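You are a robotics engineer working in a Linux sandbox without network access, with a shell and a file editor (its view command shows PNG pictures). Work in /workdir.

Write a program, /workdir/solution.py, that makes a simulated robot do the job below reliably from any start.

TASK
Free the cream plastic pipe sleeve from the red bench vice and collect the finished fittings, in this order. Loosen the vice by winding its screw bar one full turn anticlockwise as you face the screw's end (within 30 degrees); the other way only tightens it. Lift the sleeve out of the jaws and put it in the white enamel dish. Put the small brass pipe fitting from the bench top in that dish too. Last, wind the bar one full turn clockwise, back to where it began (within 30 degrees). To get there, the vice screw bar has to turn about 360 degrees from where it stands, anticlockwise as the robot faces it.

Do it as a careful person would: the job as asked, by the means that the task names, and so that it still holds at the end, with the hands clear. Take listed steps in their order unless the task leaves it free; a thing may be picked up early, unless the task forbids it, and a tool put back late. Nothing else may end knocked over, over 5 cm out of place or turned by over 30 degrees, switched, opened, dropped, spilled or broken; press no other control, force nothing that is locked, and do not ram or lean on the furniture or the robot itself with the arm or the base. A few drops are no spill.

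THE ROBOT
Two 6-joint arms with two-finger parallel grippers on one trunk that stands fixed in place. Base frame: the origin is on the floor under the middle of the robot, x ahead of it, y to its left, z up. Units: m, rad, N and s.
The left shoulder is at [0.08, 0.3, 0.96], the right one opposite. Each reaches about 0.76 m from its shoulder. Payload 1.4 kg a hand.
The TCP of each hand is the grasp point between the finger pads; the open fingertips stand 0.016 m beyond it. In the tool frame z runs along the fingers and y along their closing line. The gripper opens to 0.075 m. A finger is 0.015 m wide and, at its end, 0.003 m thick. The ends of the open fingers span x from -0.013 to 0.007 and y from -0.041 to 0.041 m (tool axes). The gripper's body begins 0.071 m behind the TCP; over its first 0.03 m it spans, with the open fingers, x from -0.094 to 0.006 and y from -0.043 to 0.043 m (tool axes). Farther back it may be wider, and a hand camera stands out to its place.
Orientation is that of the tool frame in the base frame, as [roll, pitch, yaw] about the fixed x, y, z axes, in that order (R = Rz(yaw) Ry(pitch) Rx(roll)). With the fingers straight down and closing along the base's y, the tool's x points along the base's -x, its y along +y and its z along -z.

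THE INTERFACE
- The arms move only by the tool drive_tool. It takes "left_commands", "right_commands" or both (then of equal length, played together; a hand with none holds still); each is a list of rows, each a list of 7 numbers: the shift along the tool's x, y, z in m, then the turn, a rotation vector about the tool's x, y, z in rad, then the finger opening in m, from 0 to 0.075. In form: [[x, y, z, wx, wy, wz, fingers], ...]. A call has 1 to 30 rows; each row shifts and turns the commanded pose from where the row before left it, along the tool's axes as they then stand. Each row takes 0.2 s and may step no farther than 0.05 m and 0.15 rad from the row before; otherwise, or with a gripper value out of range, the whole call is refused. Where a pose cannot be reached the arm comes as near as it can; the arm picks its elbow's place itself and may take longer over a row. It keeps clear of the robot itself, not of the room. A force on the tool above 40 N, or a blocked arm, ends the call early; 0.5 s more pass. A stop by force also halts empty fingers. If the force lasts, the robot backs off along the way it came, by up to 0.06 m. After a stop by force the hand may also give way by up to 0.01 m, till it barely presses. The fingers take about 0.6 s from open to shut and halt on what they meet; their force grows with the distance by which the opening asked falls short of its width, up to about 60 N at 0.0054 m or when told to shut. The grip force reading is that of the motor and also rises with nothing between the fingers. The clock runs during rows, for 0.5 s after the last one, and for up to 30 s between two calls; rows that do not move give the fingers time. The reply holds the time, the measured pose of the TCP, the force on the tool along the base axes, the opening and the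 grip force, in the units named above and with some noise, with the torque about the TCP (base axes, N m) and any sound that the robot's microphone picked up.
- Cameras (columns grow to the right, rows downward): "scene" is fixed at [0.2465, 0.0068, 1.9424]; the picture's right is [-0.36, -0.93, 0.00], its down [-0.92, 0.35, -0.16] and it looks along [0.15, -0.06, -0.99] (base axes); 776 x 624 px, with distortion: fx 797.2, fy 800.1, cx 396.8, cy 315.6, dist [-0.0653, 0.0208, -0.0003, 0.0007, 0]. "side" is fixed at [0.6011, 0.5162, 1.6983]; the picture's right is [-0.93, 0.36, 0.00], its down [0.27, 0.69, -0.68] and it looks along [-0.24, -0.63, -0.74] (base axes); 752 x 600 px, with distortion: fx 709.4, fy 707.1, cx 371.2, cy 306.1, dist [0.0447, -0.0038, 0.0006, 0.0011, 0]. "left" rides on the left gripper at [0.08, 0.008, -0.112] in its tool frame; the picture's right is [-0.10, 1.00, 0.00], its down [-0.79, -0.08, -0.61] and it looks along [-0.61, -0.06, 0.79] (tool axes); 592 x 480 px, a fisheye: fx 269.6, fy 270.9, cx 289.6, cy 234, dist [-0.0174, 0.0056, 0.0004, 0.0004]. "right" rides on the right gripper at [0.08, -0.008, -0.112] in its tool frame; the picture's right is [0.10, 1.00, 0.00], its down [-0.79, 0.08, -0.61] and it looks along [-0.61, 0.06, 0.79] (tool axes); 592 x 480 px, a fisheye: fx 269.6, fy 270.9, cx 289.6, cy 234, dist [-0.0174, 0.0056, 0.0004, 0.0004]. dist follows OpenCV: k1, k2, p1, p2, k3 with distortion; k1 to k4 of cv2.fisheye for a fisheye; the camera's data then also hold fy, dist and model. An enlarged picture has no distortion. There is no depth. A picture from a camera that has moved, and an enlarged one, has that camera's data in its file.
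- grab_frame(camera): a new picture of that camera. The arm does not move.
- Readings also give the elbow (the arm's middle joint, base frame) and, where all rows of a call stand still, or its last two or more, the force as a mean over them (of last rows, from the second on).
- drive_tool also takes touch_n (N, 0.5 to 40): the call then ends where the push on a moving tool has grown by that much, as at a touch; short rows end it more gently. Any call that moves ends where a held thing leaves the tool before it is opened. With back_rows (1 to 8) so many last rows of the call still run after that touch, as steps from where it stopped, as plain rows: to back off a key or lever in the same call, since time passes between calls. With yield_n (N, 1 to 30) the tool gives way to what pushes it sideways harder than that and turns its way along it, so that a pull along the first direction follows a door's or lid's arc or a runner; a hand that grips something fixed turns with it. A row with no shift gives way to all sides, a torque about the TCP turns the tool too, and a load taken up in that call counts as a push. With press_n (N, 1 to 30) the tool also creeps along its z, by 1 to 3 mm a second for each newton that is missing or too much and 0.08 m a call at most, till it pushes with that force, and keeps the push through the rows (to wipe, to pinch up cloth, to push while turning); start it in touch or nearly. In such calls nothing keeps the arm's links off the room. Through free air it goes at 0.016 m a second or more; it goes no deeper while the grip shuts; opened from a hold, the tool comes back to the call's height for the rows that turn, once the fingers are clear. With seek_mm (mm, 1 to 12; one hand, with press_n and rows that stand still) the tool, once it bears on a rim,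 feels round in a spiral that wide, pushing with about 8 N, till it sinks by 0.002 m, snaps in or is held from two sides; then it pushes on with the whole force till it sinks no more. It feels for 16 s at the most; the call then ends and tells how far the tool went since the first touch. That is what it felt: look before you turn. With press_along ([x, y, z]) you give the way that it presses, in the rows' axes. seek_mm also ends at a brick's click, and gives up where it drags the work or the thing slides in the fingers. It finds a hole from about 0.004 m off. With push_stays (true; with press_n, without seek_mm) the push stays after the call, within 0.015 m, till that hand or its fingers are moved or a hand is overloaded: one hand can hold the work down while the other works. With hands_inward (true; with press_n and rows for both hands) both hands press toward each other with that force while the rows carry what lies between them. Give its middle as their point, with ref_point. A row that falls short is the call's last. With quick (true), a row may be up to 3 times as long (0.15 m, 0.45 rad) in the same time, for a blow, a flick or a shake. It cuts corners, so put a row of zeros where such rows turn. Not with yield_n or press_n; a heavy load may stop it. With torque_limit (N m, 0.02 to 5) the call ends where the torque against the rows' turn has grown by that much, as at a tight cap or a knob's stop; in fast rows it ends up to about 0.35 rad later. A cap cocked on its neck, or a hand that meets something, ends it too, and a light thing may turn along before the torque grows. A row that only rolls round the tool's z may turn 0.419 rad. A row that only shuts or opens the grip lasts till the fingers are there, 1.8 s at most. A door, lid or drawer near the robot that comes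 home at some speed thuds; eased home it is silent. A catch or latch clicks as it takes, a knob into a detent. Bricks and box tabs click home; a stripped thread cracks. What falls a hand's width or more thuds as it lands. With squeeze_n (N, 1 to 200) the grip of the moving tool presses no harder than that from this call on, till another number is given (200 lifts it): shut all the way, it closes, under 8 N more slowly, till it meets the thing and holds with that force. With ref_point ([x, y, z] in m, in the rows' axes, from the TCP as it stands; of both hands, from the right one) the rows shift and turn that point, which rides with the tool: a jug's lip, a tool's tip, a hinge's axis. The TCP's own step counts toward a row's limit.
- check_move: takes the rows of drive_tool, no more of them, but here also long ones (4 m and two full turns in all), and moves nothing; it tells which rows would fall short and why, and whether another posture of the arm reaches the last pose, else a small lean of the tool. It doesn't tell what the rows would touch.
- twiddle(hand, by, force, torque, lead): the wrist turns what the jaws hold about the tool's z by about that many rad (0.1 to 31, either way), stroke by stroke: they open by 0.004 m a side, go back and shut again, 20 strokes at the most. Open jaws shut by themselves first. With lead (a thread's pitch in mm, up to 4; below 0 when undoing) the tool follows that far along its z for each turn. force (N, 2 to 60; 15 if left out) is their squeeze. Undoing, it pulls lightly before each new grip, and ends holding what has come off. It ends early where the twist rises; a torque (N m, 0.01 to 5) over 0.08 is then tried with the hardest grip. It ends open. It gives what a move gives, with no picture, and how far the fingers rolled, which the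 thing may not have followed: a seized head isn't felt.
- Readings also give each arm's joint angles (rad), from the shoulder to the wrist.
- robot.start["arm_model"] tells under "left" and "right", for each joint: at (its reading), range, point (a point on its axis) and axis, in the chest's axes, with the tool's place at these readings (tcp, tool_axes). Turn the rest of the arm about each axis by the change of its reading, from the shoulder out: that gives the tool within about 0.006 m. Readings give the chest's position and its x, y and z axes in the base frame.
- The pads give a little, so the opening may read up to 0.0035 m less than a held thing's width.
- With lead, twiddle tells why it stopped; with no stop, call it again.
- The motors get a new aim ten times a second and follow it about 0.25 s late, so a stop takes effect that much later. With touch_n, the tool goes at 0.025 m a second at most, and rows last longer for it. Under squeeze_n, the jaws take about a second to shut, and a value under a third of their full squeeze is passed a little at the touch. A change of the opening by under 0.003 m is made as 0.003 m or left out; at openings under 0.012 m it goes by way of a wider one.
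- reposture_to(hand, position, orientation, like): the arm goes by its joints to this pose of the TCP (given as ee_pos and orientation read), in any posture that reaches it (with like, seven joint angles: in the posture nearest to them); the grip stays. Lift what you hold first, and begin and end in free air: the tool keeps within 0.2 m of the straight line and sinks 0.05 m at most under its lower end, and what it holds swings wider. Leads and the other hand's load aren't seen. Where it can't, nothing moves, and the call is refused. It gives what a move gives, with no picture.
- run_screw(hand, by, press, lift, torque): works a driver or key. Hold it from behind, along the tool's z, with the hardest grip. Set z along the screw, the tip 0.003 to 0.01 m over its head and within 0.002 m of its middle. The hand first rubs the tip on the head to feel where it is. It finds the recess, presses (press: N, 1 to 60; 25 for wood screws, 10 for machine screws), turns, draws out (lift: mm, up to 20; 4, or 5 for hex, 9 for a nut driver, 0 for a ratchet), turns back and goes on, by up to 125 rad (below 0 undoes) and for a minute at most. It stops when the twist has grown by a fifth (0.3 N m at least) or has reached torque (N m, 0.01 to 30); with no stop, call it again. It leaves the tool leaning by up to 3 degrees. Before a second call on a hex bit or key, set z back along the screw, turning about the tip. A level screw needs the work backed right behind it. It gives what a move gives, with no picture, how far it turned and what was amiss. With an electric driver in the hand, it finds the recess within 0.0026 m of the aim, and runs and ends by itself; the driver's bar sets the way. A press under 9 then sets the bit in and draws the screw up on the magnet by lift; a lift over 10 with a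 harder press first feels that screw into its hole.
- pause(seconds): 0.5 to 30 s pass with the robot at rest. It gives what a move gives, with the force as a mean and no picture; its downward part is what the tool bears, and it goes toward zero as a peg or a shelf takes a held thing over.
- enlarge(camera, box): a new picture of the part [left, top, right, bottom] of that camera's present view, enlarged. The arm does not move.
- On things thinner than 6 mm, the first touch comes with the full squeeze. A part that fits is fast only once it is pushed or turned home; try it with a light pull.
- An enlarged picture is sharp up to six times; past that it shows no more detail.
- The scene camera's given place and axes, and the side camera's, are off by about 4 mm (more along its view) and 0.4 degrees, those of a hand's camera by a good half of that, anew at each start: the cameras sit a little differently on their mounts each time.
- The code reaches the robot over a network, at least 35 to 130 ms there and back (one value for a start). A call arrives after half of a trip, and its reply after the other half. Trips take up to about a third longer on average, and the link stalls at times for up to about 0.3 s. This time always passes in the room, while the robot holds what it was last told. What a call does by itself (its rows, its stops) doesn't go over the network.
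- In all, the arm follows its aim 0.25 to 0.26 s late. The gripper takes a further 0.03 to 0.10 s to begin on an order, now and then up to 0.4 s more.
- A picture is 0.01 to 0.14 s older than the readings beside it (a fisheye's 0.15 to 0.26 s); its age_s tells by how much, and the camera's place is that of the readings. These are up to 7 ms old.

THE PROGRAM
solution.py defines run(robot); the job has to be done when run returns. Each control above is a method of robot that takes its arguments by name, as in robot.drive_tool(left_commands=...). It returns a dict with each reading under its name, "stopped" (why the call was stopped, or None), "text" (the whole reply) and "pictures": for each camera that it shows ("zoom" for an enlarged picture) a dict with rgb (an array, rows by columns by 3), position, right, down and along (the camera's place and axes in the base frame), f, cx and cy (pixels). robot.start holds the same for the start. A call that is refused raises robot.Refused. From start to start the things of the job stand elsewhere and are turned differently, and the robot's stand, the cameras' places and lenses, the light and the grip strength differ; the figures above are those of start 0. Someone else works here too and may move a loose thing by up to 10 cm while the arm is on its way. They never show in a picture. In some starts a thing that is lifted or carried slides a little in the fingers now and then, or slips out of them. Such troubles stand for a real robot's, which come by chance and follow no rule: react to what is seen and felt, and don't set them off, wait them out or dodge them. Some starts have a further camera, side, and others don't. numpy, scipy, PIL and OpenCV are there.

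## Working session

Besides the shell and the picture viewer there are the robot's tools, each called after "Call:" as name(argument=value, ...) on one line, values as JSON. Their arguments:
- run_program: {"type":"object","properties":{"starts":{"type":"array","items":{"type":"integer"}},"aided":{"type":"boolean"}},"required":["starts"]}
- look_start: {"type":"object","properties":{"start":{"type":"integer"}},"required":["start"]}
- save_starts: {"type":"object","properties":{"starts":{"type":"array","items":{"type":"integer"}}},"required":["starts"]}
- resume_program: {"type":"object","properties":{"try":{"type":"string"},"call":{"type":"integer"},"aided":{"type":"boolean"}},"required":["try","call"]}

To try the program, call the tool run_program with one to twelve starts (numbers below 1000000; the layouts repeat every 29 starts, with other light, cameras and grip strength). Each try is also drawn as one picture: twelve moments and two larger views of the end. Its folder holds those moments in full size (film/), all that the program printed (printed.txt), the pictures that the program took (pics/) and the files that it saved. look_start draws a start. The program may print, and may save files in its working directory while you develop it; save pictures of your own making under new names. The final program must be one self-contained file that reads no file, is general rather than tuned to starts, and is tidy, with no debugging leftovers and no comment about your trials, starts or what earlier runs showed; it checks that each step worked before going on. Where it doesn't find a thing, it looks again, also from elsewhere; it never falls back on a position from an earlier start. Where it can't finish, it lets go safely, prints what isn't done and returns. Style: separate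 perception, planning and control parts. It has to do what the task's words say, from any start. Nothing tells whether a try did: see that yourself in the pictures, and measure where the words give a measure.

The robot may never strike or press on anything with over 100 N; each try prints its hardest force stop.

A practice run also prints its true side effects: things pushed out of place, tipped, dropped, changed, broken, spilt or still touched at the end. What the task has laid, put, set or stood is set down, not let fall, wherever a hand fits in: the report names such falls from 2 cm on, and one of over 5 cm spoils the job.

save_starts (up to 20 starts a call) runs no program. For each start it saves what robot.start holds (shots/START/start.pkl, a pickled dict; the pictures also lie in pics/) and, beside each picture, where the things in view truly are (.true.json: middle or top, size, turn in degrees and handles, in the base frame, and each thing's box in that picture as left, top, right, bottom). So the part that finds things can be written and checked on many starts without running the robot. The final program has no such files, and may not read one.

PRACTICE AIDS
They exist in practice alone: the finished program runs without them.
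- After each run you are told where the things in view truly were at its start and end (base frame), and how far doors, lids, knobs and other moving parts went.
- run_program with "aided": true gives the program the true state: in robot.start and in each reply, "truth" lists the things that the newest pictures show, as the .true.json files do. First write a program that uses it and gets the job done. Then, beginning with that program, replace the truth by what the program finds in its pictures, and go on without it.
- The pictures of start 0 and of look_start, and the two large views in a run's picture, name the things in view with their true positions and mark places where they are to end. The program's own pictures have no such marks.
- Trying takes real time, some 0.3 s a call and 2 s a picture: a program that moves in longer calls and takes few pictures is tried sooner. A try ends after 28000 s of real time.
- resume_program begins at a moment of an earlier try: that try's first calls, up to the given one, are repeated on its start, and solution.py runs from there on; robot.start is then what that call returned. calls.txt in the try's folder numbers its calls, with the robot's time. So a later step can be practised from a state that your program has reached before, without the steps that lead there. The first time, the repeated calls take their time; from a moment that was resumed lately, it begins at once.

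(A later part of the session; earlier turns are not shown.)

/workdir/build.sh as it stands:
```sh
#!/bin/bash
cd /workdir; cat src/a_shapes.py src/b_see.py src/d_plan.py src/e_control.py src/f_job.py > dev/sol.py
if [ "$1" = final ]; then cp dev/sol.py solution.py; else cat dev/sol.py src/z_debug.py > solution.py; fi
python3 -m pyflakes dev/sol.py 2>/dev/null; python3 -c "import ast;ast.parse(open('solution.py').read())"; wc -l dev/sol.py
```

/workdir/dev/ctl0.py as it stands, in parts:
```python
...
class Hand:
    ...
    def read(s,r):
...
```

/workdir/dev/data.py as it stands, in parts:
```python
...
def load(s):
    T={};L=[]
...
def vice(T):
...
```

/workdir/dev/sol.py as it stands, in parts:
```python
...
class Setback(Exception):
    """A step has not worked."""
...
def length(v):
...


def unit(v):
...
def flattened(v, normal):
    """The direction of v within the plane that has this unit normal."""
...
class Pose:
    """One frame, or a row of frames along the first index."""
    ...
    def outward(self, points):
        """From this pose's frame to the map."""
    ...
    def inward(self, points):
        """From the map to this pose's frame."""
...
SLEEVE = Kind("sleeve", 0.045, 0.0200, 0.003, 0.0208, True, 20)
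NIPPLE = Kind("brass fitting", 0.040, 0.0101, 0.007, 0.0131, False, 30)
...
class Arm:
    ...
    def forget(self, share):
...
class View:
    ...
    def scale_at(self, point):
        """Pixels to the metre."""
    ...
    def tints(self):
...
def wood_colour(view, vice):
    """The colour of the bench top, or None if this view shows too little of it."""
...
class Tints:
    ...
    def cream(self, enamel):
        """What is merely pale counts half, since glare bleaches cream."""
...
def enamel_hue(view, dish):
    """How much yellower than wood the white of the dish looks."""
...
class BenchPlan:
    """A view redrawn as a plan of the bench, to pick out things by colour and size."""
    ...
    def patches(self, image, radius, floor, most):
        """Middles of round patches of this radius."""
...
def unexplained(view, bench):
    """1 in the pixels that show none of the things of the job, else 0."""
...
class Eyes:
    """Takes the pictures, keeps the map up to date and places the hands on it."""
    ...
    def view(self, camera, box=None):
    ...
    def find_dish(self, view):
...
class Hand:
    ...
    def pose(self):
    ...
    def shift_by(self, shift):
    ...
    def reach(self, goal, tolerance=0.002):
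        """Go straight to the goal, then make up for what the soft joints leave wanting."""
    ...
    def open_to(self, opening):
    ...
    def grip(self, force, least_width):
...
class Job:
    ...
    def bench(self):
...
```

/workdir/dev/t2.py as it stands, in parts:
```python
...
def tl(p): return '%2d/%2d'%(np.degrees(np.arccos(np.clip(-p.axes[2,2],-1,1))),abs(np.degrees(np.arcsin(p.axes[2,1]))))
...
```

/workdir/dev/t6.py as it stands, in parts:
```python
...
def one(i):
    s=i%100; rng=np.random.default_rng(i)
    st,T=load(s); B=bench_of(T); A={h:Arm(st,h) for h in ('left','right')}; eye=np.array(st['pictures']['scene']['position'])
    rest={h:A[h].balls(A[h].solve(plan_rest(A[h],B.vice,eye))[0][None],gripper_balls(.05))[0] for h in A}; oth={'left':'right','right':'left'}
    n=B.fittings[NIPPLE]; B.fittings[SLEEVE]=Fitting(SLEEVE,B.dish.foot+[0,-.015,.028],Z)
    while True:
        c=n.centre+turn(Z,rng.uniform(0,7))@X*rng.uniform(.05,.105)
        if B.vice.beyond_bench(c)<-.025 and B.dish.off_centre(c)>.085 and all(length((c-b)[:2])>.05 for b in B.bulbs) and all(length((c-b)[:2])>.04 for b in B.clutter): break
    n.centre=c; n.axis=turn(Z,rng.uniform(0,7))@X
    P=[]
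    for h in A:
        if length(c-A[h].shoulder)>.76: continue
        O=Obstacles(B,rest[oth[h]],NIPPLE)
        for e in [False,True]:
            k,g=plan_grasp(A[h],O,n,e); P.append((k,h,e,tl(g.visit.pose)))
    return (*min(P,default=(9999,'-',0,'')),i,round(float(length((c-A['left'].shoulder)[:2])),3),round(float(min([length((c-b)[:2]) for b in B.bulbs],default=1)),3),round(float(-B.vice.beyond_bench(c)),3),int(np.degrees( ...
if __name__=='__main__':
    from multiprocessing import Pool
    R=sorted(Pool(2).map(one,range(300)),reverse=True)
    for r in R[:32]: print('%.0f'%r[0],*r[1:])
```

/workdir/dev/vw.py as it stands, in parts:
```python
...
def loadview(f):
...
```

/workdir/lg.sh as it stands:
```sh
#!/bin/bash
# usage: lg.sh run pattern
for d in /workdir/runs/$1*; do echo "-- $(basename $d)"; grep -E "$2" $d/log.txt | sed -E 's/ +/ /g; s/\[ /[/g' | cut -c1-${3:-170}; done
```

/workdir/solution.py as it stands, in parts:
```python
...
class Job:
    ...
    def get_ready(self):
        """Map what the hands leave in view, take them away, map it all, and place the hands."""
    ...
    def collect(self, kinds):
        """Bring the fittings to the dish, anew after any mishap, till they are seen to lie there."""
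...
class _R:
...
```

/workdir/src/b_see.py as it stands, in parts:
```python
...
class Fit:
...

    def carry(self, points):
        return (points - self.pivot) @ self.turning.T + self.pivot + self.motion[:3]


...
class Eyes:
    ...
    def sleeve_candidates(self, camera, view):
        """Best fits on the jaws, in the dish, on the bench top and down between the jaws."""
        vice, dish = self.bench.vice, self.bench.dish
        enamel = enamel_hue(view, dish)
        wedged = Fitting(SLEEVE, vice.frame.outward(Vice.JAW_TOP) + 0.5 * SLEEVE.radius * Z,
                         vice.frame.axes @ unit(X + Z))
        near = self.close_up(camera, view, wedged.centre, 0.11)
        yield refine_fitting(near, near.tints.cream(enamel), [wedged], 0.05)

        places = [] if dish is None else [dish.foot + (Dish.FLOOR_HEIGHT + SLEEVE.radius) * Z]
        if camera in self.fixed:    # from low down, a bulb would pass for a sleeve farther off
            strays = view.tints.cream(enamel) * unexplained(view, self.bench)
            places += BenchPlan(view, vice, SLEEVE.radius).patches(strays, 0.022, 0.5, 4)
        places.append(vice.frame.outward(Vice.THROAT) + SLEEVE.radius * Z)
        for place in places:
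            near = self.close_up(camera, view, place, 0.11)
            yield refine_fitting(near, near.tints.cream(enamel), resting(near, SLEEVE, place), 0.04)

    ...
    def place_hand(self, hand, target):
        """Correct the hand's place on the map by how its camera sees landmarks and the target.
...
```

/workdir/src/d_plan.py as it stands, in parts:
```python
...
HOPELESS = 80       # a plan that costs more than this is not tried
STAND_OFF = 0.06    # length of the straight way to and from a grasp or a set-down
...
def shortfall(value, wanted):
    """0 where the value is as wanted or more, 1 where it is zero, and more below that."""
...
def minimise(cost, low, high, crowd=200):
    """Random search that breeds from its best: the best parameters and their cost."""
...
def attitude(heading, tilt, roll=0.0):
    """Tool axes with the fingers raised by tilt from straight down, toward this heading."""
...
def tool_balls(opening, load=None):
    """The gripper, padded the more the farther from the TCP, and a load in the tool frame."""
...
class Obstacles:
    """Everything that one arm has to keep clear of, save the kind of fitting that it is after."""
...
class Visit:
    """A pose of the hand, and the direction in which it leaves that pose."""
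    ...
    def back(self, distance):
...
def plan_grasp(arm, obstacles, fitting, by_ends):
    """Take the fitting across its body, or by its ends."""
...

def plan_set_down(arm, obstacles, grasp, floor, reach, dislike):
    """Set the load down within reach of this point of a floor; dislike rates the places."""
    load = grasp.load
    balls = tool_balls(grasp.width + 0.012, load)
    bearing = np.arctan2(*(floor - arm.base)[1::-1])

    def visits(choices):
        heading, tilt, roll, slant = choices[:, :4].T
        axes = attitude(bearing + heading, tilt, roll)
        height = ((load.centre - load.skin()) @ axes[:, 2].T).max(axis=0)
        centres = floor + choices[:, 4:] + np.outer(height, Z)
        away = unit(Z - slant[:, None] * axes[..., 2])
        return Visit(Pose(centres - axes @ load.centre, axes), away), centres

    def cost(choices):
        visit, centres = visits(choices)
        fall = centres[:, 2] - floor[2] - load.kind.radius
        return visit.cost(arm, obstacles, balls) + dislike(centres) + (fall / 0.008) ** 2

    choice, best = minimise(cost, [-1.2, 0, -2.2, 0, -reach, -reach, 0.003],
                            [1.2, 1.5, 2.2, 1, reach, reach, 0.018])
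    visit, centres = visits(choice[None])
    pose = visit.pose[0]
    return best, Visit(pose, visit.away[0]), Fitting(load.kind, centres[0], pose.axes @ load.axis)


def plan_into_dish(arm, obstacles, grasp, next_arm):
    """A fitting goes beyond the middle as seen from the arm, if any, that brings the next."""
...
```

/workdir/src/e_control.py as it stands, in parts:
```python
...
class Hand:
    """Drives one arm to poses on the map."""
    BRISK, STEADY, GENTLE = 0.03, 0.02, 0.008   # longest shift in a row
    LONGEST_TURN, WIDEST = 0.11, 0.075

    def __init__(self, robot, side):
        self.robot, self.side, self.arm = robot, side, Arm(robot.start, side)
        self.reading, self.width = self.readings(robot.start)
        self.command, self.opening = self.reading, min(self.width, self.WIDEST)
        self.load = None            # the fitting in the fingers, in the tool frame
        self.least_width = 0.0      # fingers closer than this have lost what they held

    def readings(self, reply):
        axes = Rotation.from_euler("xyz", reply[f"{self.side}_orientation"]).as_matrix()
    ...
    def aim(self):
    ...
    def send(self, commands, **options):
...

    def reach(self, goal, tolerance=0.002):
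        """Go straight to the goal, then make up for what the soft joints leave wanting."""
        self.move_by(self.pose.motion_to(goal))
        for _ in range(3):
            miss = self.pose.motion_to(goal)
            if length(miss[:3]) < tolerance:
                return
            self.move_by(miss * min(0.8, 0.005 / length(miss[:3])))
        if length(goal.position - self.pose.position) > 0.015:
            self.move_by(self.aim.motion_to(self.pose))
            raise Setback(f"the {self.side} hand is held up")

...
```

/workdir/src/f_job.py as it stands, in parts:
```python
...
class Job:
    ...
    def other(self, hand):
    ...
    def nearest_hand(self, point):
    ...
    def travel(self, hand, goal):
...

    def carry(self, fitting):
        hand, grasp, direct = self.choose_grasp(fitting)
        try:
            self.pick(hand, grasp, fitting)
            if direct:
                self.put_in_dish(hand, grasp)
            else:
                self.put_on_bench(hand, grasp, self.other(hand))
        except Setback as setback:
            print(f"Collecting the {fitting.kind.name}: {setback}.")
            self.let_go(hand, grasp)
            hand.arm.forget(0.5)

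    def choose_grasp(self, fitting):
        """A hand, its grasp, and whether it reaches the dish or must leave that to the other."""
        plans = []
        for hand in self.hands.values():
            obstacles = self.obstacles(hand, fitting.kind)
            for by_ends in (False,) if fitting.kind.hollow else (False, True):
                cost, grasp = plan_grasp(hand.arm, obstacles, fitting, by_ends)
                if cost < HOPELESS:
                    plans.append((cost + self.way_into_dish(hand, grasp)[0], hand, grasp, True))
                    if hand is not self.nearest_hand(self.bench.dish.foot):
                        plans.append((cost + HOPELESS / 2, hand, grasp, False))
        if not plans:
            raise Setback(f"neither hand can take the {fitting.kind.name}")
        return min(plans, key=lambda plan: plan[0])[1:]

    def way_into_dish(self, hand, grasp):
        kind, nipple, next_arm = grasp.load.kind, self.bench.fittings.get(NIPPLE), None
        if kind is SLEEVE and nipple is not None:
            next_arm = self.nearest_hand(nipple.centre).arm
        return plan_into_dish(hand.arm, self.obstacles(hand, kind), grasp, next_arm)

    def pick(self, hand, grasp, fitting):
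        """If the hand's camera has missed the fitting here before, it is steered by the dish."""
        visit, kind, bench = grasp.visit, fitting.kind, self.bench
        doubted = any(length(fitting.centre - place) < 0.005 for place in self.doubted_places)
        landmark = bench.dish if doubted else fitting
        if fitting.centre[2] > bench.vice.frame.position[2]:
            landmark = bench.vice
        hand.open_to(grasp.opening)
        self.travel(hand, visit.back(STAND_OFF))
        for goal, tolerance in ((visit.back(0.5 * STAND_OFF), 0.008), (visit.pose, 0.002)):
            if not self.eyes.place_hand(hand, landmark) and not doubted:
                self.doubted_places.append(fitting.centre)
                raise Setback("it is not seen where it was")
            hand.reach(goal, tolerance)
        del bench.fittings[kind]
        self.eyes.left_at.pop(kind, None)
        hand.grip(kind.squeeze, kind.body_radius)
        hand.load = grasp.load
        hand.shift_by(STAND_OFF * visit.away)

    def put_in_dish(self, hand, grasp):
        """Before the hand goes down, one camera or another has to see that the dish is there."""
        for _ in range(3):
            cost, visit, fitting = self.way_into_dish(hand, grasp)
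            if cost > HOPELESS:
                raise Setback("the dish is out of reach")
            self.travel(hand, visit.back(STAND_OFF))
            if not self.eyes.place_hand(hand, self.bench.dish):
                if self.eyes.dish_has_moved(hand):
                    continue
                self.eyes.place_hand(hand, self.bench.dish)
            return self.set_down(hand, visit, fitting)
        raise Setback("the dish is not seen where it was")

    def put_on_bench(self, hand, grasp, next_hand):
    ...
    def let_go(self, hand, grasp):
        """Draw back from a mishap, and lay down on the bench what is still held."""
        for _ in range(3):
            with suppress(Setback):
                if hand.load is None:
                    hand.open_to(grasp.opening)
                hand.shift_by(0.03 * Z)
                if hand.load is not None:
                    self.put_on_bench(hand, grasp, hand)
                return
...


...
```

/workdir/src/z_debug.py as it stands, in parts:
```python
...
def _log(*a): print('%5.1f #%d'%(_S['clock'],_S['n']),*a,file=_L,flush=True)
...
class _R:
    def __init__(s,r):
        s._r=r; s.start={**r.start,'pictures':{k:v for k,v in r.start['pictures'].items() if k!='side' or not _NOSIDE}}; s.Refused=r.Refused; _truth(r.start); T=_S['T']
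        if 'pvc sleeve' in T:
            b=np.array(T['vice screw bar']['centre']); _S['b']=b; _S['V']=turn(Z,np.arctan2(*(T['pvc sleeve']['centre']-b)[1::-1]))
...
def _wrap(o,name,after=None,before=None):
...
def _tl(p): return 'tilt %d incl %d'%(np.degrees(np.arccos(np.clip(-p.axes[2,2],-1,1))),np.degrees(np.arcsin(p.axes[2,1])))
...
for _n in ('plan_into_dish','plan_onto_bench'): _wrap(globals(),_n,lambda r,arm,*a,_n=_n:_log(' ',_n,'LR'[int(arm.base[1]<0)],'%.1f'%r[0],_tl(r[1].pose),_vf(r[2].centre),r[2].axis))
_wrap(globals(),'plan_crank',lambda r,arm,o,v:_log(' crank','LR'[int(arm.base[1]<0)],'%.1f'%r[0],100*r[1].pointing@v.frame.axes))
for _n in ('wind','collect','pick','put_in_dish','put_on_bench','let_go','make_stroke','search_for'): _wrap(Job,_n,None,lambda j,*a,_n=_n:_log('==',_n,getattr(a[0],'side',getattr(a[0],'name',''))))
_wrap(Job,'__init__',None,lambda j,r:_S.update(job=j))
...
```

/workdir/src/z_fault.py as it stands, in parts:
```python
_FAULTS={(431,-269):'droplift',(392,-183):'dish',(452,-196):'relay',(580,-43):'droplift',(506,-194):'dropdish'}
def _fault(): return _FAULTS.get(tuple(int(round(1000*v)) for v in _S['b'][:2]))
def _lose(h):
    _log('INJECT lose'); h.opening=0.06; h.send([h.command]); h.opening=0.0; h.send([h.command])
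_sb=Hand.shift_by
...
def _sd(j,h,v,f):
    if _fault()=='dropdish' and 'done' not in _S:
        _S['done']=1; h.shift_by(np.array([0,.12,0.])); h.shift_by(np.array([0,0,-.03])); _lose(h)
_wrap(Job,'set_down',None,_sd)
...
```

```bash
cd /workdir && awk '/== put_in_dish/{f=1} f' runs/015_start56/log.txt | grep -vE ' send|reach miss' | sed -E 's/ +/ /g; s/\[ /[/g; s/\| brass.*bulbs/bulbs/' | cut -c1-190 | head -50; ./lg.sh 015_start82 'INJECT|SETBACK'; ./lg.sh 015_start46 'INJECT|SETBACK|SURVEY' 150 | sed -n 4,8p; ls runs/015_start56/fit*.jpg | tail -22 | xargs -n1 basename | tr '\n' ' '
```

```text
110.4 #58 == put_in_dish right
110.4 #58 plan_into_dish R 6.7 tilt 58 incl 10 [186.9 156.5 -7.2] [0.5 -0.1 0.8]
116.5 #60 PLACE right Dish 0.61/0.89 [-2.4 -0.4 0.6 0.2 -0.8 -0.1] err [0.9 0. 9.2 0.5 -0. -1.4]
122.6 #62 INJECT lose
137.8 #69 SETBACK the right hand is held up
137.8 #69 == let_go right
139.8 #70 == put_on_bench right
139.8 #70 plan_onto_bench R 18.6 tilt 59 incl -57 [155.4 314.5 -8.3] [-0.8 0.6 -0.2]
158.6 #77 == search_for 
165.0 #87 SURVEY scene dish [204.5 139.6 -28. ] [207.7 139.3 -28. ] | sleeve NONE [207.2 277.4 -24. ] 0 bulbs 5 clutter 1551
172.8 #96 SURVEY scene dish [204.5 139.6 -28. ] [207.7 139.3 -28. ] | sleeve NONE [207.2 277.4 -24. ] 0 bulbs 5 clutter 1547
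172.8 #97 SURVEY right dish [204.5 139.6 -28. ] [207.7 139.3 -28. ] | sleeve NONE [207.2 277.4 -24. ] 0 bulbs 5 clutter 1547
184.4 #107 SURVEY scene dish [204.5 139.6 -28. ] [207.7 139.3 -28. ] | sleeve NONE [207.2 277.4 -24. ] 0 bulbs 5 clutter 1646
184.4 #108 SURVEY left dish [204.5 139.6 -28. ] [207.7 139.3 -28. ] | sleeve NONE [207.2 277.4 -24. ] 0 bulbs 5 clutter 1646
191.9 #109 SETBACK the sleeve is not seen
191.9 #109 END cpu 30
-- 015_start82
111.5 #56 INJECT lose
 84.2 #47 SURVEY scene dish [222.1 150. -28. ] [223.5 151.1 -28. ] | sleeve [88.3 1. 87.9] [0.7 0. 0.7] [89.1 0.2 87. ] 47 | brass fitting [216.1 515.
103.5 #56 INJECT lose
108.6 #58 SETBACK it is not in the fingers
115.0 #64 SURVEY scene dish [222.1 150. -28. ] [223.5 151.1 -28. ] | sleeve [87.7 3.3 87.9] [0.7 0. 0.7] [89.2 2.2 87. ] 49 | brass fitting [216.1 515
159.8 #88 SURVEY scene dish [222.1 150. -28. ] [223.5 151.1 -28. ] | sleeve [209.9 149.9 -18.5] [-0. 0. 1.] [210.5 150.8 -20. ] 0 | brass fitting [216
fit082.jpg fit083.jpg fit084.jpg fit085.jpg fit086.jpg fit087.jpg fit090.jpg fit091.jpg fit092.jpg fit093.jpg fit094.jpg fit095.jpg fit096.jpg fit097.jpg fit101.jpg fit102.jpg fit103.jpg fit104.jpg fit105.jpg fit106.jpg fit107.jpg fit108.jpg 
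```

View /workdir/runs/015_start56/film.png

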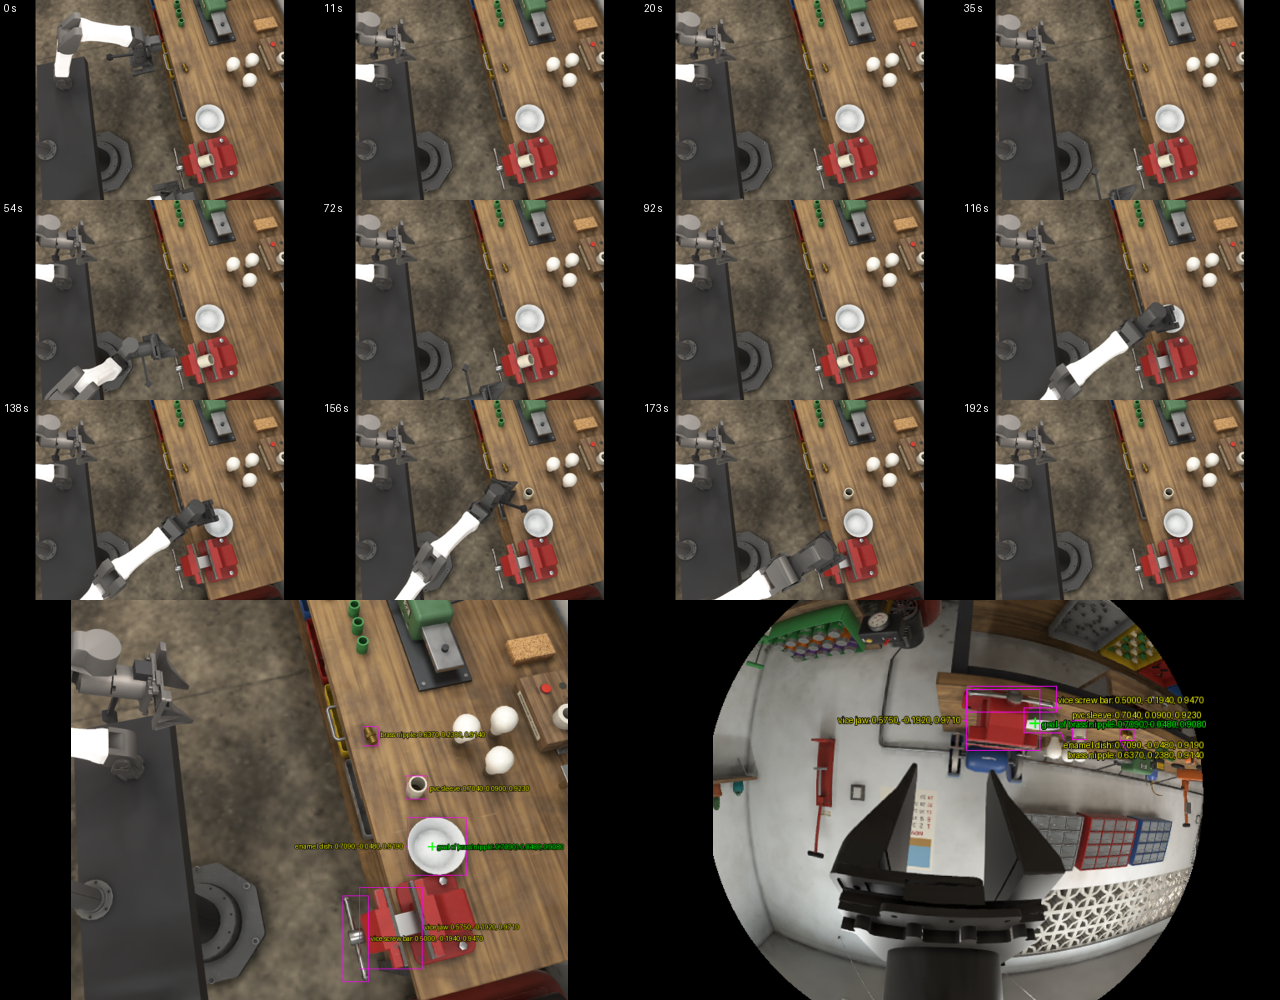

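```bash
cd /workdir/dev && cat vw.py; cat > t7.py <<'E'
from vw import *
import glob
np.set_printoptions(precision=0,suppress=True,linewidth=170)
import pickle
for f in sorted(glob.glob('../runs/015_start56/view0[789]*.pkl')+glob.glob('../runs/015_start24/view0[67]*.pkl')):
    d=pickle.load(open(f,'rb'))
    if d['cam']!='scene' or d['zoom']: continue
    r=loadview(f); view,bench=r[0],r[1]
    view.wood=wood_colour(view,bench.vice)
    en=enamel_hue(view,bench.dish)
    strays=view.tints.cream(en)*unexplained(view,bench)
    plan=BenchPlan(view,bench.vice,SLEEVE.radius)
    print(f, 'true',1000*(np.array(d['T']['pvc sleeve']['centre'])-d['b'])@d['V'])
    for name,im in (('raw',strays),('filled',np.maximum(strays,ndimage.binary_fill_holes(strays>0.3))),('closed',ndimage.grey_closing(strays,int(0.03*view.scale_at(bench.dish.foot))))):
        print(' ',name,[ (1000*bench.vice.frame.inward(p)[:2]) for p in plan.patches(im,0.022,0.5,6)])
E
python3 t7.py | sed 's/array//g'
```

```text
from sol import *; import pickle,glob,os
np.set_printoptions(precision=1,suppress=True,linewidth=170)
def loadview(f):
    d=pickle.load(open(f,'rb')); P=d['pose']
    v=View(dict(rgb=cv2.imdecode(d['png'],1),position=P[0],right=P[1][:,0],down=P[1][:,1],along=P[1][:,2],f=d['focal'][0],fy=d['focal'][1],cx=d['centre'][0],cy=d['centre'][1],dist=d['dist'],model='fisheye' if d['fisheye'] else ''))
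    v.hidden=cv2.imdecode(d['hidden'],0); V=Vice(Pose(*d['vice'][:2]),*d['vice'][2:]); K={k.name:k for k in (SLEEVE,NIPPLE)}
    B=Bench(V,None if d['dish'] is None else Dish(d['dish']),{K[n]:Fitting(K[n],*x) for n,x in d['fit'].items()})
    d['true']=lambda n: V.frame.outward((np.array(d['T'][n]['centre'])-d['b'])@d['V'])
    w=None if d['zoom'] else wood_colour(v,V)
    if w is not None: WOOD[d['cam']]=w
    v.wood=WOOD.get(d['cam'],WOOD.get('scene'))
    return v,B,d
WOOD={}
../runs/015_start24/view067.pkl true [181. 341. -28.]Traceback (most recent call last):
  File "/workdir/dev/t7.py", line 14, in <module>
    for name,im in (('raw',strays),('filled',np.maximum(strays,ndimage.binary_fill_holes(strays>0.3))),('closed',ndimage.grey_closing(strays,int(0.03*view.scale_at(bench.dish.foot))))):
                                                                                                                                                                    ^^^^^^^^^^^^^^^
AttributeError: 'NoneType' object has no attribute 'foot'
```

```bash
cd /workdir/dev && python3 - <<'E'
s=open('t7.py').read()
s=s.replace("    en=enamel_hue","    e=Eyes.__new__(Eyes); e.bench=bench; bench.dish=e.find_dish(view); bench.fittings.pop(SLEEVE,None)\n    en=enamel_hue")
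open('t7.py','w').write(s)
E
python3 t7.py | sed 's/array//g'
```

```text
../runs/015_start24/view067.pkl true [181. 341. -28.]
  raw [([183., 338.]), ([ 601., -116.])]
  filled [([183., 338.]), ([ 601., -116.]), ([545., -96.]), ([187., 678.]), ([601., 194.]), ([463., 368.])]
  closed [([183., 338.]), ([189., 680.])]
../runs/015_start56/view079.pkl true [207. 277. -24.]
  raw [([587., 360.]), ([435., 376.]), ([389., 284.]), ([343., 374.]), ([195., 270.])]
  filled [([207., 280.]), ([587., 360.]), ([425., 734.]), ([361., 576.]), ([437., 378.]), ([395., 574.])]
  closed [([205., 280.]), ([589., 362.]), ([389., 284.]), ([505., 392.]), ([343., 376.]), ([425., 740.])]
../runs/015_start56/view089.pkl true [207. 277. -24.]
  raw [([587., 360.]), ([435., 376.]), ([343., 376.]), ([389., 284.]), ([195., 270.])]
  filled [([205., 280.]), ([587., 360.]), ([425., 734.]), ([361., 576.]), ([437., 378.]), ([345., 376.])]
  closed [([205., 280.]), ([589., 362.]), ([343., 376.]), ([505., 392.]), ([389., 284.]), ([423., 740.])]
```

```bash
cd /workdir && cp -r src src_bak1 && python3 - <<'E'
p='src/b_see.py'; s=open(p).read()
s=s.replace("""            strays = view.tints.cream(enamel) * unexplained(view, self.bench)
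""","""            bore = int(1.5 * SLEEVE.radius * view.scale_at(wedged.centre))
            strays = view.tints.cream(enamel) * unexplained(view, self.bench)
            strays = ndimage.grey_closing(strays, bore)
""")
open(p,'w').write(s)
p='src/d_plan.py'; s=open(p).read()
s=s.replace('''def plan_set_down(''','''def plan_drag(arm, obstacles, fitting):
    """Lay the shut fingers over the fitting, with their tips as far beyond it as may be."""
    bearing = np.arctan2(*(fitting.centre - arm.base)[1::-1])
    top = fitting.centre + fitting.kind.radius * Z

    def visits(choices):
        heading, tilt, roll, beyond = choices.T
        axes = attitude(bearing + heading, tilt, roll)
        ahead = flattened(axes[..., 2], Z)
        return Visit(Pose(top + 0.006 * Z + beyond[:, None] * ahead, axes), unit(Z - ahead))

    def cost(choices):
        return (visits(choices).cost(arm, obstacles, tool_balls(0.0))
                + 10 * shortfall(choices[:, 3], 0.02))

    choice, best = minimise(cost, [-0.8, 1.05, -2.2, -0.005], [0.8, 1.2, 2.2, 0.02])
    visit = visits(choice[None])
    return best, Visit(visit.pose[0], visit.away[0])


def plan_set_down(''')
open(p,'w').write(s)
p='src/f_job.py'; s=open(p).read()
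a=s.index("    def carry(self"); b=s.index("    def put_in_dish")
s=s[:a]+'''    def carry(self, fitting):
        plans = self.carrying_plans(fitting)
        if not plans:
            return self.drag_nearer(fitting)
        _, hand, grasp, direct = min(plans, key=lambda plan: plan[0])
        try:
            self.pick(hand, grasp, fitting)
            if direct:
                self.put_in_dish(hand, grasp)
            else:
                self.put_on_bench(hand, grasp, self.other(hand))
        except Setback as setback:
            print(f"Collecting the {fitting.kind.name}: {setback}.")
            self.let_go(hand, grasp)
            hand.arm.forget(0.5)

    def carrying_plans(self, fitting):
        """Each a cost, a hand, its grasp, and whether it goes to the dish or hands the thing on."""
        plans = []
        for hand in self.hands.values():
            obstacles = self.obstacles(hand, fitting.kind)
            for by_ends in (False,) if fitting.kind.hollow else (False, True):
                cost, grasp = plan_grasp(hand.arm, obstacles, fitting, by_ends)
                if cost < HOPELESS:
                    plans.append((cost + self.way_into_dish(hand, grasp)[0], hand, grasp, True))
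                    if hand is not self.nearest_hand(self.bench.dish.foot):
                        plans.append((cost + HOPELESS / 2, hand, grasp, False))
        return plans

    def way_into_dish(self, hand, grasp):
        kind, nipple, next_arm = grasp.load.kind, self.bench.fittings.get(NIPPLE), None
        if kind is SLEEVE and nipple is not None:
            next_arm = self.nearest_hand(nipple.centre).arm
        return plan_into_dish(hand.arm, self.obstacles(hand, kind), grasp, next_arm)

    def approach(self, hand, visit, fitting):
        """If the hand's camera has missed the fitting here before, it is steered by the dish."""
        doubted = any(length(fitting.centre - place) < 0.005 for place in self.doubted_places)
        landmark = self.bench.dish if doubted else fitting
        if fitting.centre[2] > self.bench.vice.frame.position[2]:
            landmark = self.bench.vice
        self.travel(hand, visit.back(STAND_OFF))
        for goal, tolerance in ((visit.back(0.5 * STAND_OFF), 0.008), (visit.pose, 0.002)):
            if not self.eyes.place_hand(hand, landmark) and not doubted:
                self.doubted_places.append(fitting.centre)
                raise Setback("it is not seen where it was")
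            hand.reach(goal, tolerance)

    def drag_nearer(self, fitting):
        """Roll or slide a fitting that cannot be grasped toward the arm, under the shut fingers."""
        hand = self.nearest_hand(fitting.centre)
        cost, visit = plan_drag(hand.arm, self.obstacles(hand, fitting.kind), fitting)
        if cost > HOPELESS:
            raise Setback(f"neither hand can take the {fitting.kind.name}")
        overlap = (visit.pose.outward(0.014 * Z) - fitting.centre) * (X + Y)
        try:
            hand.open_to(0.0)
            self.approach(hand, visit, fitting)
            hand.shift_by(-0.008 * Z)
            hand.shift_by(-2 * overlap)
        except Setback as setback:
            print(f"Drawing the {fitting.kind.name} nearer: {setback}.")
        hand.shift_by(0.04 * Z)

    def pick(self, hand, grasp, fitting):
        kind = fitting.kind
        hand.open_to(grasp.opening)
        self.approach(hand, grasp.visit, fitting)
        del self.bench.fittings[kind]
        self.eyes.left_at.pop(kind, None)
        hand.grip(kind.squeeze, kind.body_radius)
        hand.load = grasp.load
        hand.shift_by(STAND_OFF * grasp.visit.away)

'''+s[b:]
open(p,'w').write(s)
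p='src/z_debug.py'; s=open(p).read()
s=s.replace("'make_stroke','search_for')","'make_stroke','search_for','drag_nearer')")
s=s.replace("_wrap(globals(),'plan_crank'","_wrap(globals(),'plan_drag',lambda r,arm,o,f:_log(' drag','%.1f'%r[0],_tl(r[1].pose),r[1].pose.inward(f.centre)*1e3))\n_wrap(globals(),'plan_crank'")
open(p,'w').write(s)
E
./build.sh; cd dev; python3 - <<'E'
s=open('t6.py').read()
s=s.replace("    return (*min(P","    k,v=plan_drag(A['left'],Obstacles(B,rest['right'],NIPPLE),n); print(i,'%.0f'%k,tl(v.pose),v.pose.inward(c)*1000,v.pose.axes[:,0])\n    return (*min(P")
s=s.replace("range(300)","[36,136,236,178,249,229,93,119,194,120,149,220,124,65,248,66,158]")
open('t8.py','w').write(s)
E
python3 t8.py | head -17
```

```text
1750 dev/sol.py
178 28 68/52 [ 8.395 13.609 11.581] [-0.217 -0.845 -0.489]
249 27 68/67 [  2.404 -15.808  11.581] [ 0.36   0.922 -0.14 ]
229 94 68/60 [  5.898 -14.863  11.581] [-0.129  0.93  -0.344]
120 5 65/65 [  0.671  25.595 -10.453] [-0.261 -0.965 -0.024]
149 3 66/47 [14.383 19.812 -8.173] [-0.224 -0.813 -0.537]
220 4 68/60 [ 8.615 22.314 -8.813] [-0.281 -0.899 -0.336]
66 13 60/57 [ -4.55  -17.693   6.538] [-0.588  0.78   0.216]
158 5 60/30 [ 19.581 -14.248  -3.829] [ 0.086  0.708 -0.701]
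36 43 68/65 [  3.314 -15.643  11.581] [ 0.338  0.921 -0.193]
136 119 68/67 [ 1.75  15.826 11.674] [ 0.019 -0.995 -0.102]
236 35 67/67 [ 0.67  15.67  11.992] [ 0.064 -0.997 -0.039]
93 6 68/65 [ 4.229 20.678 -1.577] [ 0.169 -0.968 -0.187]
119 3 68/65 [  5.122  23.838 -10.004] [-0.052 -0.979 -0.196]
194 2 65/65 [ 0.482 25.393 -9.735] [ 0.574 -0.819 -0.017]
124 1 61/59 [-5.454 25.444 -8.174] [ 0.067 -0.98   0.185]
65 10 68/52 [ 10.379 -17.045   1.393] [-0.589  0.647 -0.485]
248 1 60/58 [-4.229 25.98  -7.515] [ 0.026 -0.99   0.139]Exception ignored on flushing sys.stdout:
BrokenPipeError: [Errno 32] Broken pipe
```

```bash
cd /workdir && cat > mkresume.py <<'E'
import pickle,sys,json,numpy as np
sys.path.insert(0,'dev')
import os; os.chdir('dev')
from data import *
st,T=load(int(sys.argv[1])); os.chdir('..')
am=json.dumps(st['arm_model'],default=lambda a:a.tolist())
tr=json.dumps([T['vice screw bar'],T['pvc sleeve']])
open('solution.py','a').write(f'''
import json as _j
def run(robot):
    class W:
        Refused=robot.Refused
        start={{**robot.start,'arm_model':_j.loads({am!r}),'chest position':{list(st['chest position'])},'pictures':{{'scene':{{'position':{list(map(float,st['pictures']['scene']['position']))}}}}},'truth':_j.loads({tr!r})}}
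        def __getattr__(s,n): return getattr(robot,n)
    job=Job(_R(W())); job.get_ready(); job.bench.vice.wound=0
    job.eyes.left_at[SLEEVE]=job.bench.dish.foot
    try: job.collect([SLEEVE,NIPPLE])
    except Setback as e: print('END',e)
''')
E
./build.sh; python3 mkresume.py 93
```

```text
1750 dev/sol.pyTraceback (most recent call last):
  File "/workdir/mkresume.py", line 4, in <module>
    from data import *
ModuleNotFoundError: No module named 'data'
```

Call:
resume_program(try="012_start93", call=85, aided=true)

```text
start 93: the program crashed; ended at 167 s after 0 calls; force stops 0; side effects: none; picture: runs/016_start93/film.png
truly, at the start (base frame, m): vice screw bar middle [0.574, -0.187, 0.95], turned to 2160.0 degrees (shut 0.0, open 200.0); pvc sleeve middle [0.666, -0.18, 1.04], turned 4.0 degrees; enamel dish middle [0.735, -0.025, 0.922], turned -18.0 degrees; brass nipple middle [0.735, 0.237, 0.917], turned 106.0 degrees; vice jaw middle [0.649, -0.182, 0.974], slid to 0.036 (shut 0.0, open 0.08); pipe coupling middle [0.711, 0.499, 0.922], turned 4.0 degrees; pipe coupling middle [0.71, 0.557, 0.922], turned 4.0 degrees; pipe coupling middle [0.711, 0.613, 0.922], turned 4.0 degrees
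truly, at the end (base frame, m): vice screw bar middle [0.568, -0.188, 0.95], turned to 2519.4 degrees (shut 0.0, open 200.0); pvc sleeve middle [0.714, -0.032, 0.93], turned 45.0 degrees; enamel dish middle [0.735, -0.025, 0.922], turned -18.0 degrees; brass nipple middle [0.806, 0.317, 0.917], turned 49.0 degrees; vice jaw middle [0.643, -0.182, 0.974], slid to 0.042 (shut 0.0, open 0.08)
truly, parts that move: vice screw bar turns from 0 (shut) to 200 (open) degrees: 2160 at the start, 2159.8 to 2519.4 on the way, 2519.4 at the end; vice jaw slides from 0 (shut) to 80 (open) mm: 36 at the start, 36 to 42 on the way, 42 at the end; compressor switch turns from 0 (shut) to 44 (open) degrees: -0 at the start, -0 to -0 on the way, -0 at the end; bench grinder switch turns from -7 (shut) to 7 (open) degrees: -7 at the start, -7 to -7 on the way, -7 at the end; bench grinder wheels turns from 0 (shut) to 180 (open) degrees: 0 at the start, 0 to 0 on the way, 0 at the end; pliers drawer slides from 0 (shut) to 300 (open) mm: 0 at the start, 0 to 0 on the way, 0 at the end; pipe welder switch turns from 0 (shut) to 44 (open) degrees: -0 at the start, -0 to -0 on the way, -0 at the end; lamp tester button slides from 0 (shut) to 3 (open) mm: -0 at the start, -0 to -0 on the way, -0 at the end
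Traceback (most recent call last):
  File "solution.py", line 1824, in run
    try: _run(_R(robot))
         ~~~~^^^^^^^^^^^
  File "solution.py", line 1735, in run
    job = Job(robot)
  File "solution.py", line 1782, in g
    r=f(*a,**k)
  File "solution.py", line 1493, in __init__
    self.overhead = np.array(robot.start["pictures"]["scene"]["position"])
                             ~~~~~~~~~~~~~~~~~~~~~~~^^^^^^^^^
KeyError: 'scene'
```

```bash
cd /workdir && sed -i "s#sys.path.insert(0,'dev')#sys.path.insert(0,'/workdir/dev')#" mkresume.py && ./build.sh && python3 mkresume.py 93 && tail -4 solution.py
```

```text
1750 dev/sol.py
    job=Job(_R(W())); job.get_ready(); job.bench.vice.wound=0
    job.eyes.left_at[SLEEVE]=job.bench.dish.foot
    try: job.collect([SLEEVE,NIPPLE])
    except Setback as e: print('END',e)
```

Call:
resume_program(try="012_start93", call=85, aided=true)

```text
start 93: the program ran to its end; ended at 344 s after 98 calls; force stops 0; side effects: none; picture: runs/017_start93/film.png
truly, at the start (base frame, m): vice screw bar middle [0.574, -0.187, 0.95], turned to 2160.0 degrees (shut 0.0, open 200.0); pvc sleeve middle [0.666, -0.18, 1.04], turned 4.0 degrees; enamel dish middle [0.735, -0.025, 0.922], turned -18.0 degrees; brass nipple middle [0.735, 0.237, 0.917], turned 106.0 degrees; vice jaw middle [0.649, -0.182, 0.974], slid to 0.036 (shut 0.0, open 0.08); pipe coupling middle [0.711, 0.499, 0.922], turned 4.0 degrees; pipe coupling middle [0.71, 0.557, 0.922], turned 4.0 degrees; pipe coupling middle [0.711, 0.613, 0.922], turned 4.0 degrees
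truly, at the end (base frame, m): vice screw bar middle [0.568, -0.188, 0.95], turned to 2519.4 degrees (shut 0.0, open 200.0); pvc sleeve middle [0.717, -0.027, 0.93], turned 45.0 degrees; enamel dish middle [0.721, -0.017, 0.922], turned -17.0 degrees; brass nipple middle [0.694, -0.005, 0.921], turned 60.0 degrees; vice jaw middle [0.643, -0.182, 0.974], slid to 0.042 (shut 0.0, open 0.08)
truly, parts that move: vice screw bar turns from 0 (shut) to 200 (open) degrees: 2160 at the start, 2160 to 2519.4 on the way, 2519.4 at the end; vice jaw slides from 0 (shut) to 80 (open) mm: 36 at the start, 36 to 42 on the way, 42 at the end; pliers drawer slides from 0 (shut) to 300 (open) mm: 0 at the start, 0 to 0 on the way, 0 at the end; pipe welder switch turns from 0 (shut) to 44 (open) degrees: -0 at the start, -0 to -0 on the way, -0 at the end; lamp tester button slides from 0 (shut) to 3 (open) mm: -0 at the start, -0 to -0 on the way, -0 at the end; bench grinder switch turns from -7 (shut) to 7 (open) degrees: -7 at the start, -7 to -7 on the way, -7 at the end
```

```bash
cd /workdir && awk '/== drag/{f=1} f' runs/017_start93/log.txt | grep -vE 'grasp R|search_for' | sed -E 's/ +/ /g; s/\[ /[/g; s/SURVEY.*brass fitting/SURVEY/' | cut -c1-150 | awk 'NR<=22 || !/ send|reach miss/ {print; next} {a[NR]=$0} END{for(i=NR-16;i<=NR;i++) if(i in a) print a[i]}'
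```

```text
192.8 #22 == drag_nearer 
192.8 #22 drag 23.3 tilt 68 incl -66 [3. 15.7 11.6]
199.4 #23 send l 1 at [-280.5 501.1 142.1] err [-2.6 -0.8 -3.7] [0.1 0.5 -0.1] f [-0.1 0.1 -0.6] w 0.0000
204.7 #24 send l 21 at [213.3 474.6 17.1] err [-8.6 -1.6 -11.2] [0.3 1.5 -0.6] f [-11. -0.4 0.4] w 0.0000
204.7 #25 PLACE left brass fitting 0.84 [13.7 -7.8 -0.9 -0.4 0.8 -0.9] err [-16.4 14.9 27.8 -3.6 -5.9 2.6]
207.4 #26 send l 9 at [243.8 482.5 11.9] err [-6.1 1.2 -6.8] [0.5 0.3 -0.1] f [-12. 0.2 0.9] w 0.0000
207.4 #26 reach miss [-1.4 -2.8 -4.5 -0.2 1.2 -0.5]
207.4 #27 PLACE left brass fitting 0.94 [-10.3 5.5 3.9 0.3 -1. -0.1] err [-7.4 10.2 24. -3.8 -4.9 2.6]
209.7 #28 send l 7 at [257.3 479. -7.1] err [-5.5 -4. 0.6] [-0.1 -0.3 -0.4] f [-15.2 -0.9 1. ] w 0.0000
211.4 #29 send l 5 at [258.5 481.7 -7. ] err [-4.1 -3.9 4.3] [-0.2 -1. -0.4] f [0.7 -0.5 2.3] w 0.0000
213.0 #30 send l 5 at [259.5 482.7 -7.1] err [-2.2 -4.2 8.5] [-0.2 -1.8 -0.4] f [-8.8 0. 0.6] w 0.0000
214.7 #31 send l 5 at [259.7 483.2 -7.2] err [-0.7 -4.6 13.1] [-0.3 -2.6 -0.4] f [-4.5 -0.4 1.6] w 0.0000
214.7 #31 reach miss [3.2 1. -6.6 0.1 1.2 -0. ]
216.3 #32 send l 5 at [261.3 483.1 -7.8] err [1.2 -4.6 20.4] [-0.2 -3.8 -0.4] f [2.7 0. 2.5] w 0.0000
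217.9 #33 send l 5 at [250.1 482.3 -9. ] err [5.8 -1.9 19.1] [-0.1 -4.7 0.1] f [9.1 0.1 1.9] w 0.0000
220.4 #34 send l 9 at [242.6 483.3 -8. ] err [-3.1 -1.5 -19.2] [-0.1 0.3 0. ] f [-1.6 -0.7 -1.9] w 0.0000
226.3 #35 send l 23 at [-279.6 501.9 143.2] err [-1.6 0.1 -2.7] [0.1 0.1 0.2] f [-0.3 -3.5 3.8] w 0.0000
226.3 #39 SURVEY [264.4 488.7 -32.9] [0.7 0.7 -0. ] [265.9 489.2 -33. ] 135 bulbs 3 clutter 2134
226.3 #39 grasp L False 426.1 tilt 65 incl -44 [-10.3 1.8 19.3]
226.3 #39 grasp L True 749.4 tilt 68 incl 45 [-1. 0. 9.]
226.3 #39 == drag_nearer 
226.3 #39 drag 21.9 tilt 68 incl 66 [3. -15.7 11.6]
237.0 #42 PLACE left brass fitting 0.00/0.00/0.98 [6. -1.8 1.6 0.3 -0.1 -0.3] err [-16.7 5. 16.9 -4. -2.8 3.1]
239.5 #44 PLACE left brass fitting 0.00/0.00/0.96 [-4.6 -3.3 3.2 -0.1 -0.6 0.3] err [-11.8 8.8 13.6 -4. -2.2 2.6]
258.2 #56 SURVEY [246.9 487.7 -32.9] [0.7 0.8 -0. ] [248.8 488.5 -33. ] 135 bulbs 3 clutter 2139
258.2 #56 grasp L False 227.5 tilt 59 incl -6 [-6.7 10.5 16.3]
258.2 #56 grasp L True 366.3 tilt 60 incl -4 [-1. -0. 9.]
258.2 #56 == drag_nearer 
258.2 #56 drag 4.0 tilt 68 incl -66 [4.3 21.7 -4.3]
268.9 #59 PLACE left brass fitting 0.83 [6.8 -3.4 -5.4 -0.3 0.7 -0.1] err [-15. 15.5 28. -3.7 -5. 2.8]
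271.3 #61 PLACE left brass fitting 0.83 [-4.8 5.2 1.6 -0. -0.5 -0.2] err [-9.5 11. 26.3 -3.6 -4.6 2.9]
290.5 #73 SURVEY [208.6 487.9 -32.9] [0.4 0.9 -0. ] [210.7 488.4 -33. ] 45 bulbs 3 clutter 2131
290.5 #73 grasp L False 36.4 tilt 61 incl 0 [-3.3 4.1 12.9]
290.5 #73 plan_into_dish L 29.5 tilt 65 incl 0 [148.6 168.2 -9.9] [0.9 -0.5 0.1]
290.5 #73 grasp L True 9.1 tilt 59 incl 0 [-1. 0. 9.]
290.5 #73 plan_into_dish L 36.6 tilt 67 incl 0 [145.3 157.9 -10. ] [0.4 0.9 0. ]
290.5 #73 == pick left
302.7 #76 PLACE left brass fitting 0.73/0.60/0.89 [0.9 -1.9 -1.7 0.8 -0.9 0.9] err [-6.8 6.1 22.2 -3.7 -1.3 2.6]
305.0 #78 PLACE left brass fitting 0.60/0.52/0.92 [-0.5 -3. 2.6 -0.2 -0.2 -0.1] err [-6.6 9.3 19.8 -3.6 -1.1 2.6]
317.5 #84 == put_in_dish left
317.5 #84 plan_into_dish L 36.9 tilt 66 incl 0 [145.3 163.4 -10. ] [0.5 0.9 -0. ]
324.0 #86 PLACE left Dish 0.51/0.59 [0.3 2.2 -0.2 1.1 0.8 -0.1] err [-4.3 3.9 20.6 -5.5 -0.7 2.2]
342.7 #98 SURVEY [133.7 176.5 -26. ] [-0. 0. 1.] [133.5 172.4 -29. ] 45 bulbs 3 clutter 2130
314.7 #83 send l 1 at [203.5 490.4 -26.1] err [-0.7 2. 3.3] [0.4 -1.3 -0.2] f [-13.9 -1.3 0.2] w 0.0394
317.5 #84 send l 11 at [171.2 496.3 -2.4] err [-4.9 -2.3 -24.7] [0.2 2.2 0.2] f [8.5 0.8 -0.1] w 0.0394
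324.0 #85 send l 20 at [110.2 183.1 33.7] err [-7.2 1.7 -13.7] [0.7 1.6 -0.3] f [-2. 1.6 -0.1] w 0.0394
326.5 #87 send l 8 at [131.3 170.6 11.4] err [-7.3 0.2 -11.6] [0.2 1.2 -0.3] f [-14.3 7. -1.9] w 0.0394
326.5 #87 reach miss [0.5 1.3 -2.2 0.5 0.3 0.1]
328.4 #88 send l 6 at [137.8 167.6 0.2] err [-6.2 -0.8 -4. ] [-0.2 0.5 -0.4] f [-7.7 3.1 0.1] w 0.0394
330.1 #89 send l 5 at [140.2 167.1 -1. ] err [-3. -1.8 -0.2] [-0.8 -0.8 -0.4] f [0.5 -0.5 3.2] w 0.0394
331.7 #90 send l 5 at [139.3 167. -1.3] err [-1.2 -3. 4.3] [-1. -1.6 -0.4] f [-0.2 -1.1 1.1] w 0.0394
333.4 #91 send l 5 at [138.5 167.4 -1.7] err [0. -3.8 8.8] [-1.3 -2.3 -0.5] f [-2.4 1.5 0.7] w 0.0394
333.4 #91 reach miss [-0.5 0.5 -5.6 0.3 0.9 0. ]
334.4 #92 send l 1 at [138.9 167.5 -1. ] err [0.5 -3.7 9.5] [-1.3 -2.5 -0.3] f [1.9 -0.2 2.5] w 0.0533
337.4 #93 send l 11 at [114.6 180.9 21.7] err [-4.4 -2.9 -22.1] [0.4 1.3 -0.5] f [14.2 -6.6 0.9] w 0.0533
342.7 #94 send l 21 at [-277.6 501.9 145.3] err [0.3 0.2 -0.5] [0.2 0.2 -0. ] f [0.8 -1.6 1.8] w 0.0533
```

```bash
cd /workdir && python3 - <<'E'
p='src/e_control.py'; s=open(p).read()
s=s.replace('''    LONGEST_TURN, WIDEST = 0.11, 0.075
''','''    LONGEST_TURN, WIDEST = 0.11, 0.075
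    SAG = 0.012                                 # by which a rising hand stays under its aim
''')
s=s.replace('''    def reach(self''','''    def lift_off(self, shift):
        """Take up the soft joints' slack first, so that the hand does not scrape along."""
        self.shift_by((self.pose.position[2] - self.aim.position[2] + self.SAG) * Z)
        self.shift_by(shift)

    def reach(self''')
open(p,'w').write(s)
p='src/f_job.py'; s=open(p).read()
s=s.replace("hand.shift_by(STAND_OFF * grasp.visit.away)","hand.lift_off(STAND_OFF * grasp.visit.away)")
s=s.replace("hand.shift_by(STAND_OFF * visit.away)","hand.lift_off(STAND_OFF * visit.away)")
s=s.replace("hand.shift_by(0.04 * Z)","hand.lift_off(0.03 * Z)").replace("hand.shift_by(0.03 * Z)","hand.lift_off(0.02 * Z)")
open(p,'w').write(s)
p='src/z_fault.py'; s=open(p).read()
s=s.replace("h.opening=0.06; h.send([h.command]); h.opening=0.0; h.send([h.command])","h.open_to(0.074); h.send([h.command]*3); raise Setback('injected loss')")
s=s.replace("h.shift_by(np.array([0,.12,0.])); h.shift_by(np.array([0,0,-.03]))","h.shift_by(np.array([-.02,.11,0.])); h.shift_by(np.array([0,0,-.05]))")
s=s.replace("(392,-183):'dish'","(392,-183):'dropdish'")
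open(p,'w').write(s)
E
./build.sh; cat src/z_fault.py >> solution.py
```

```text
1756 dev/sol.py
```

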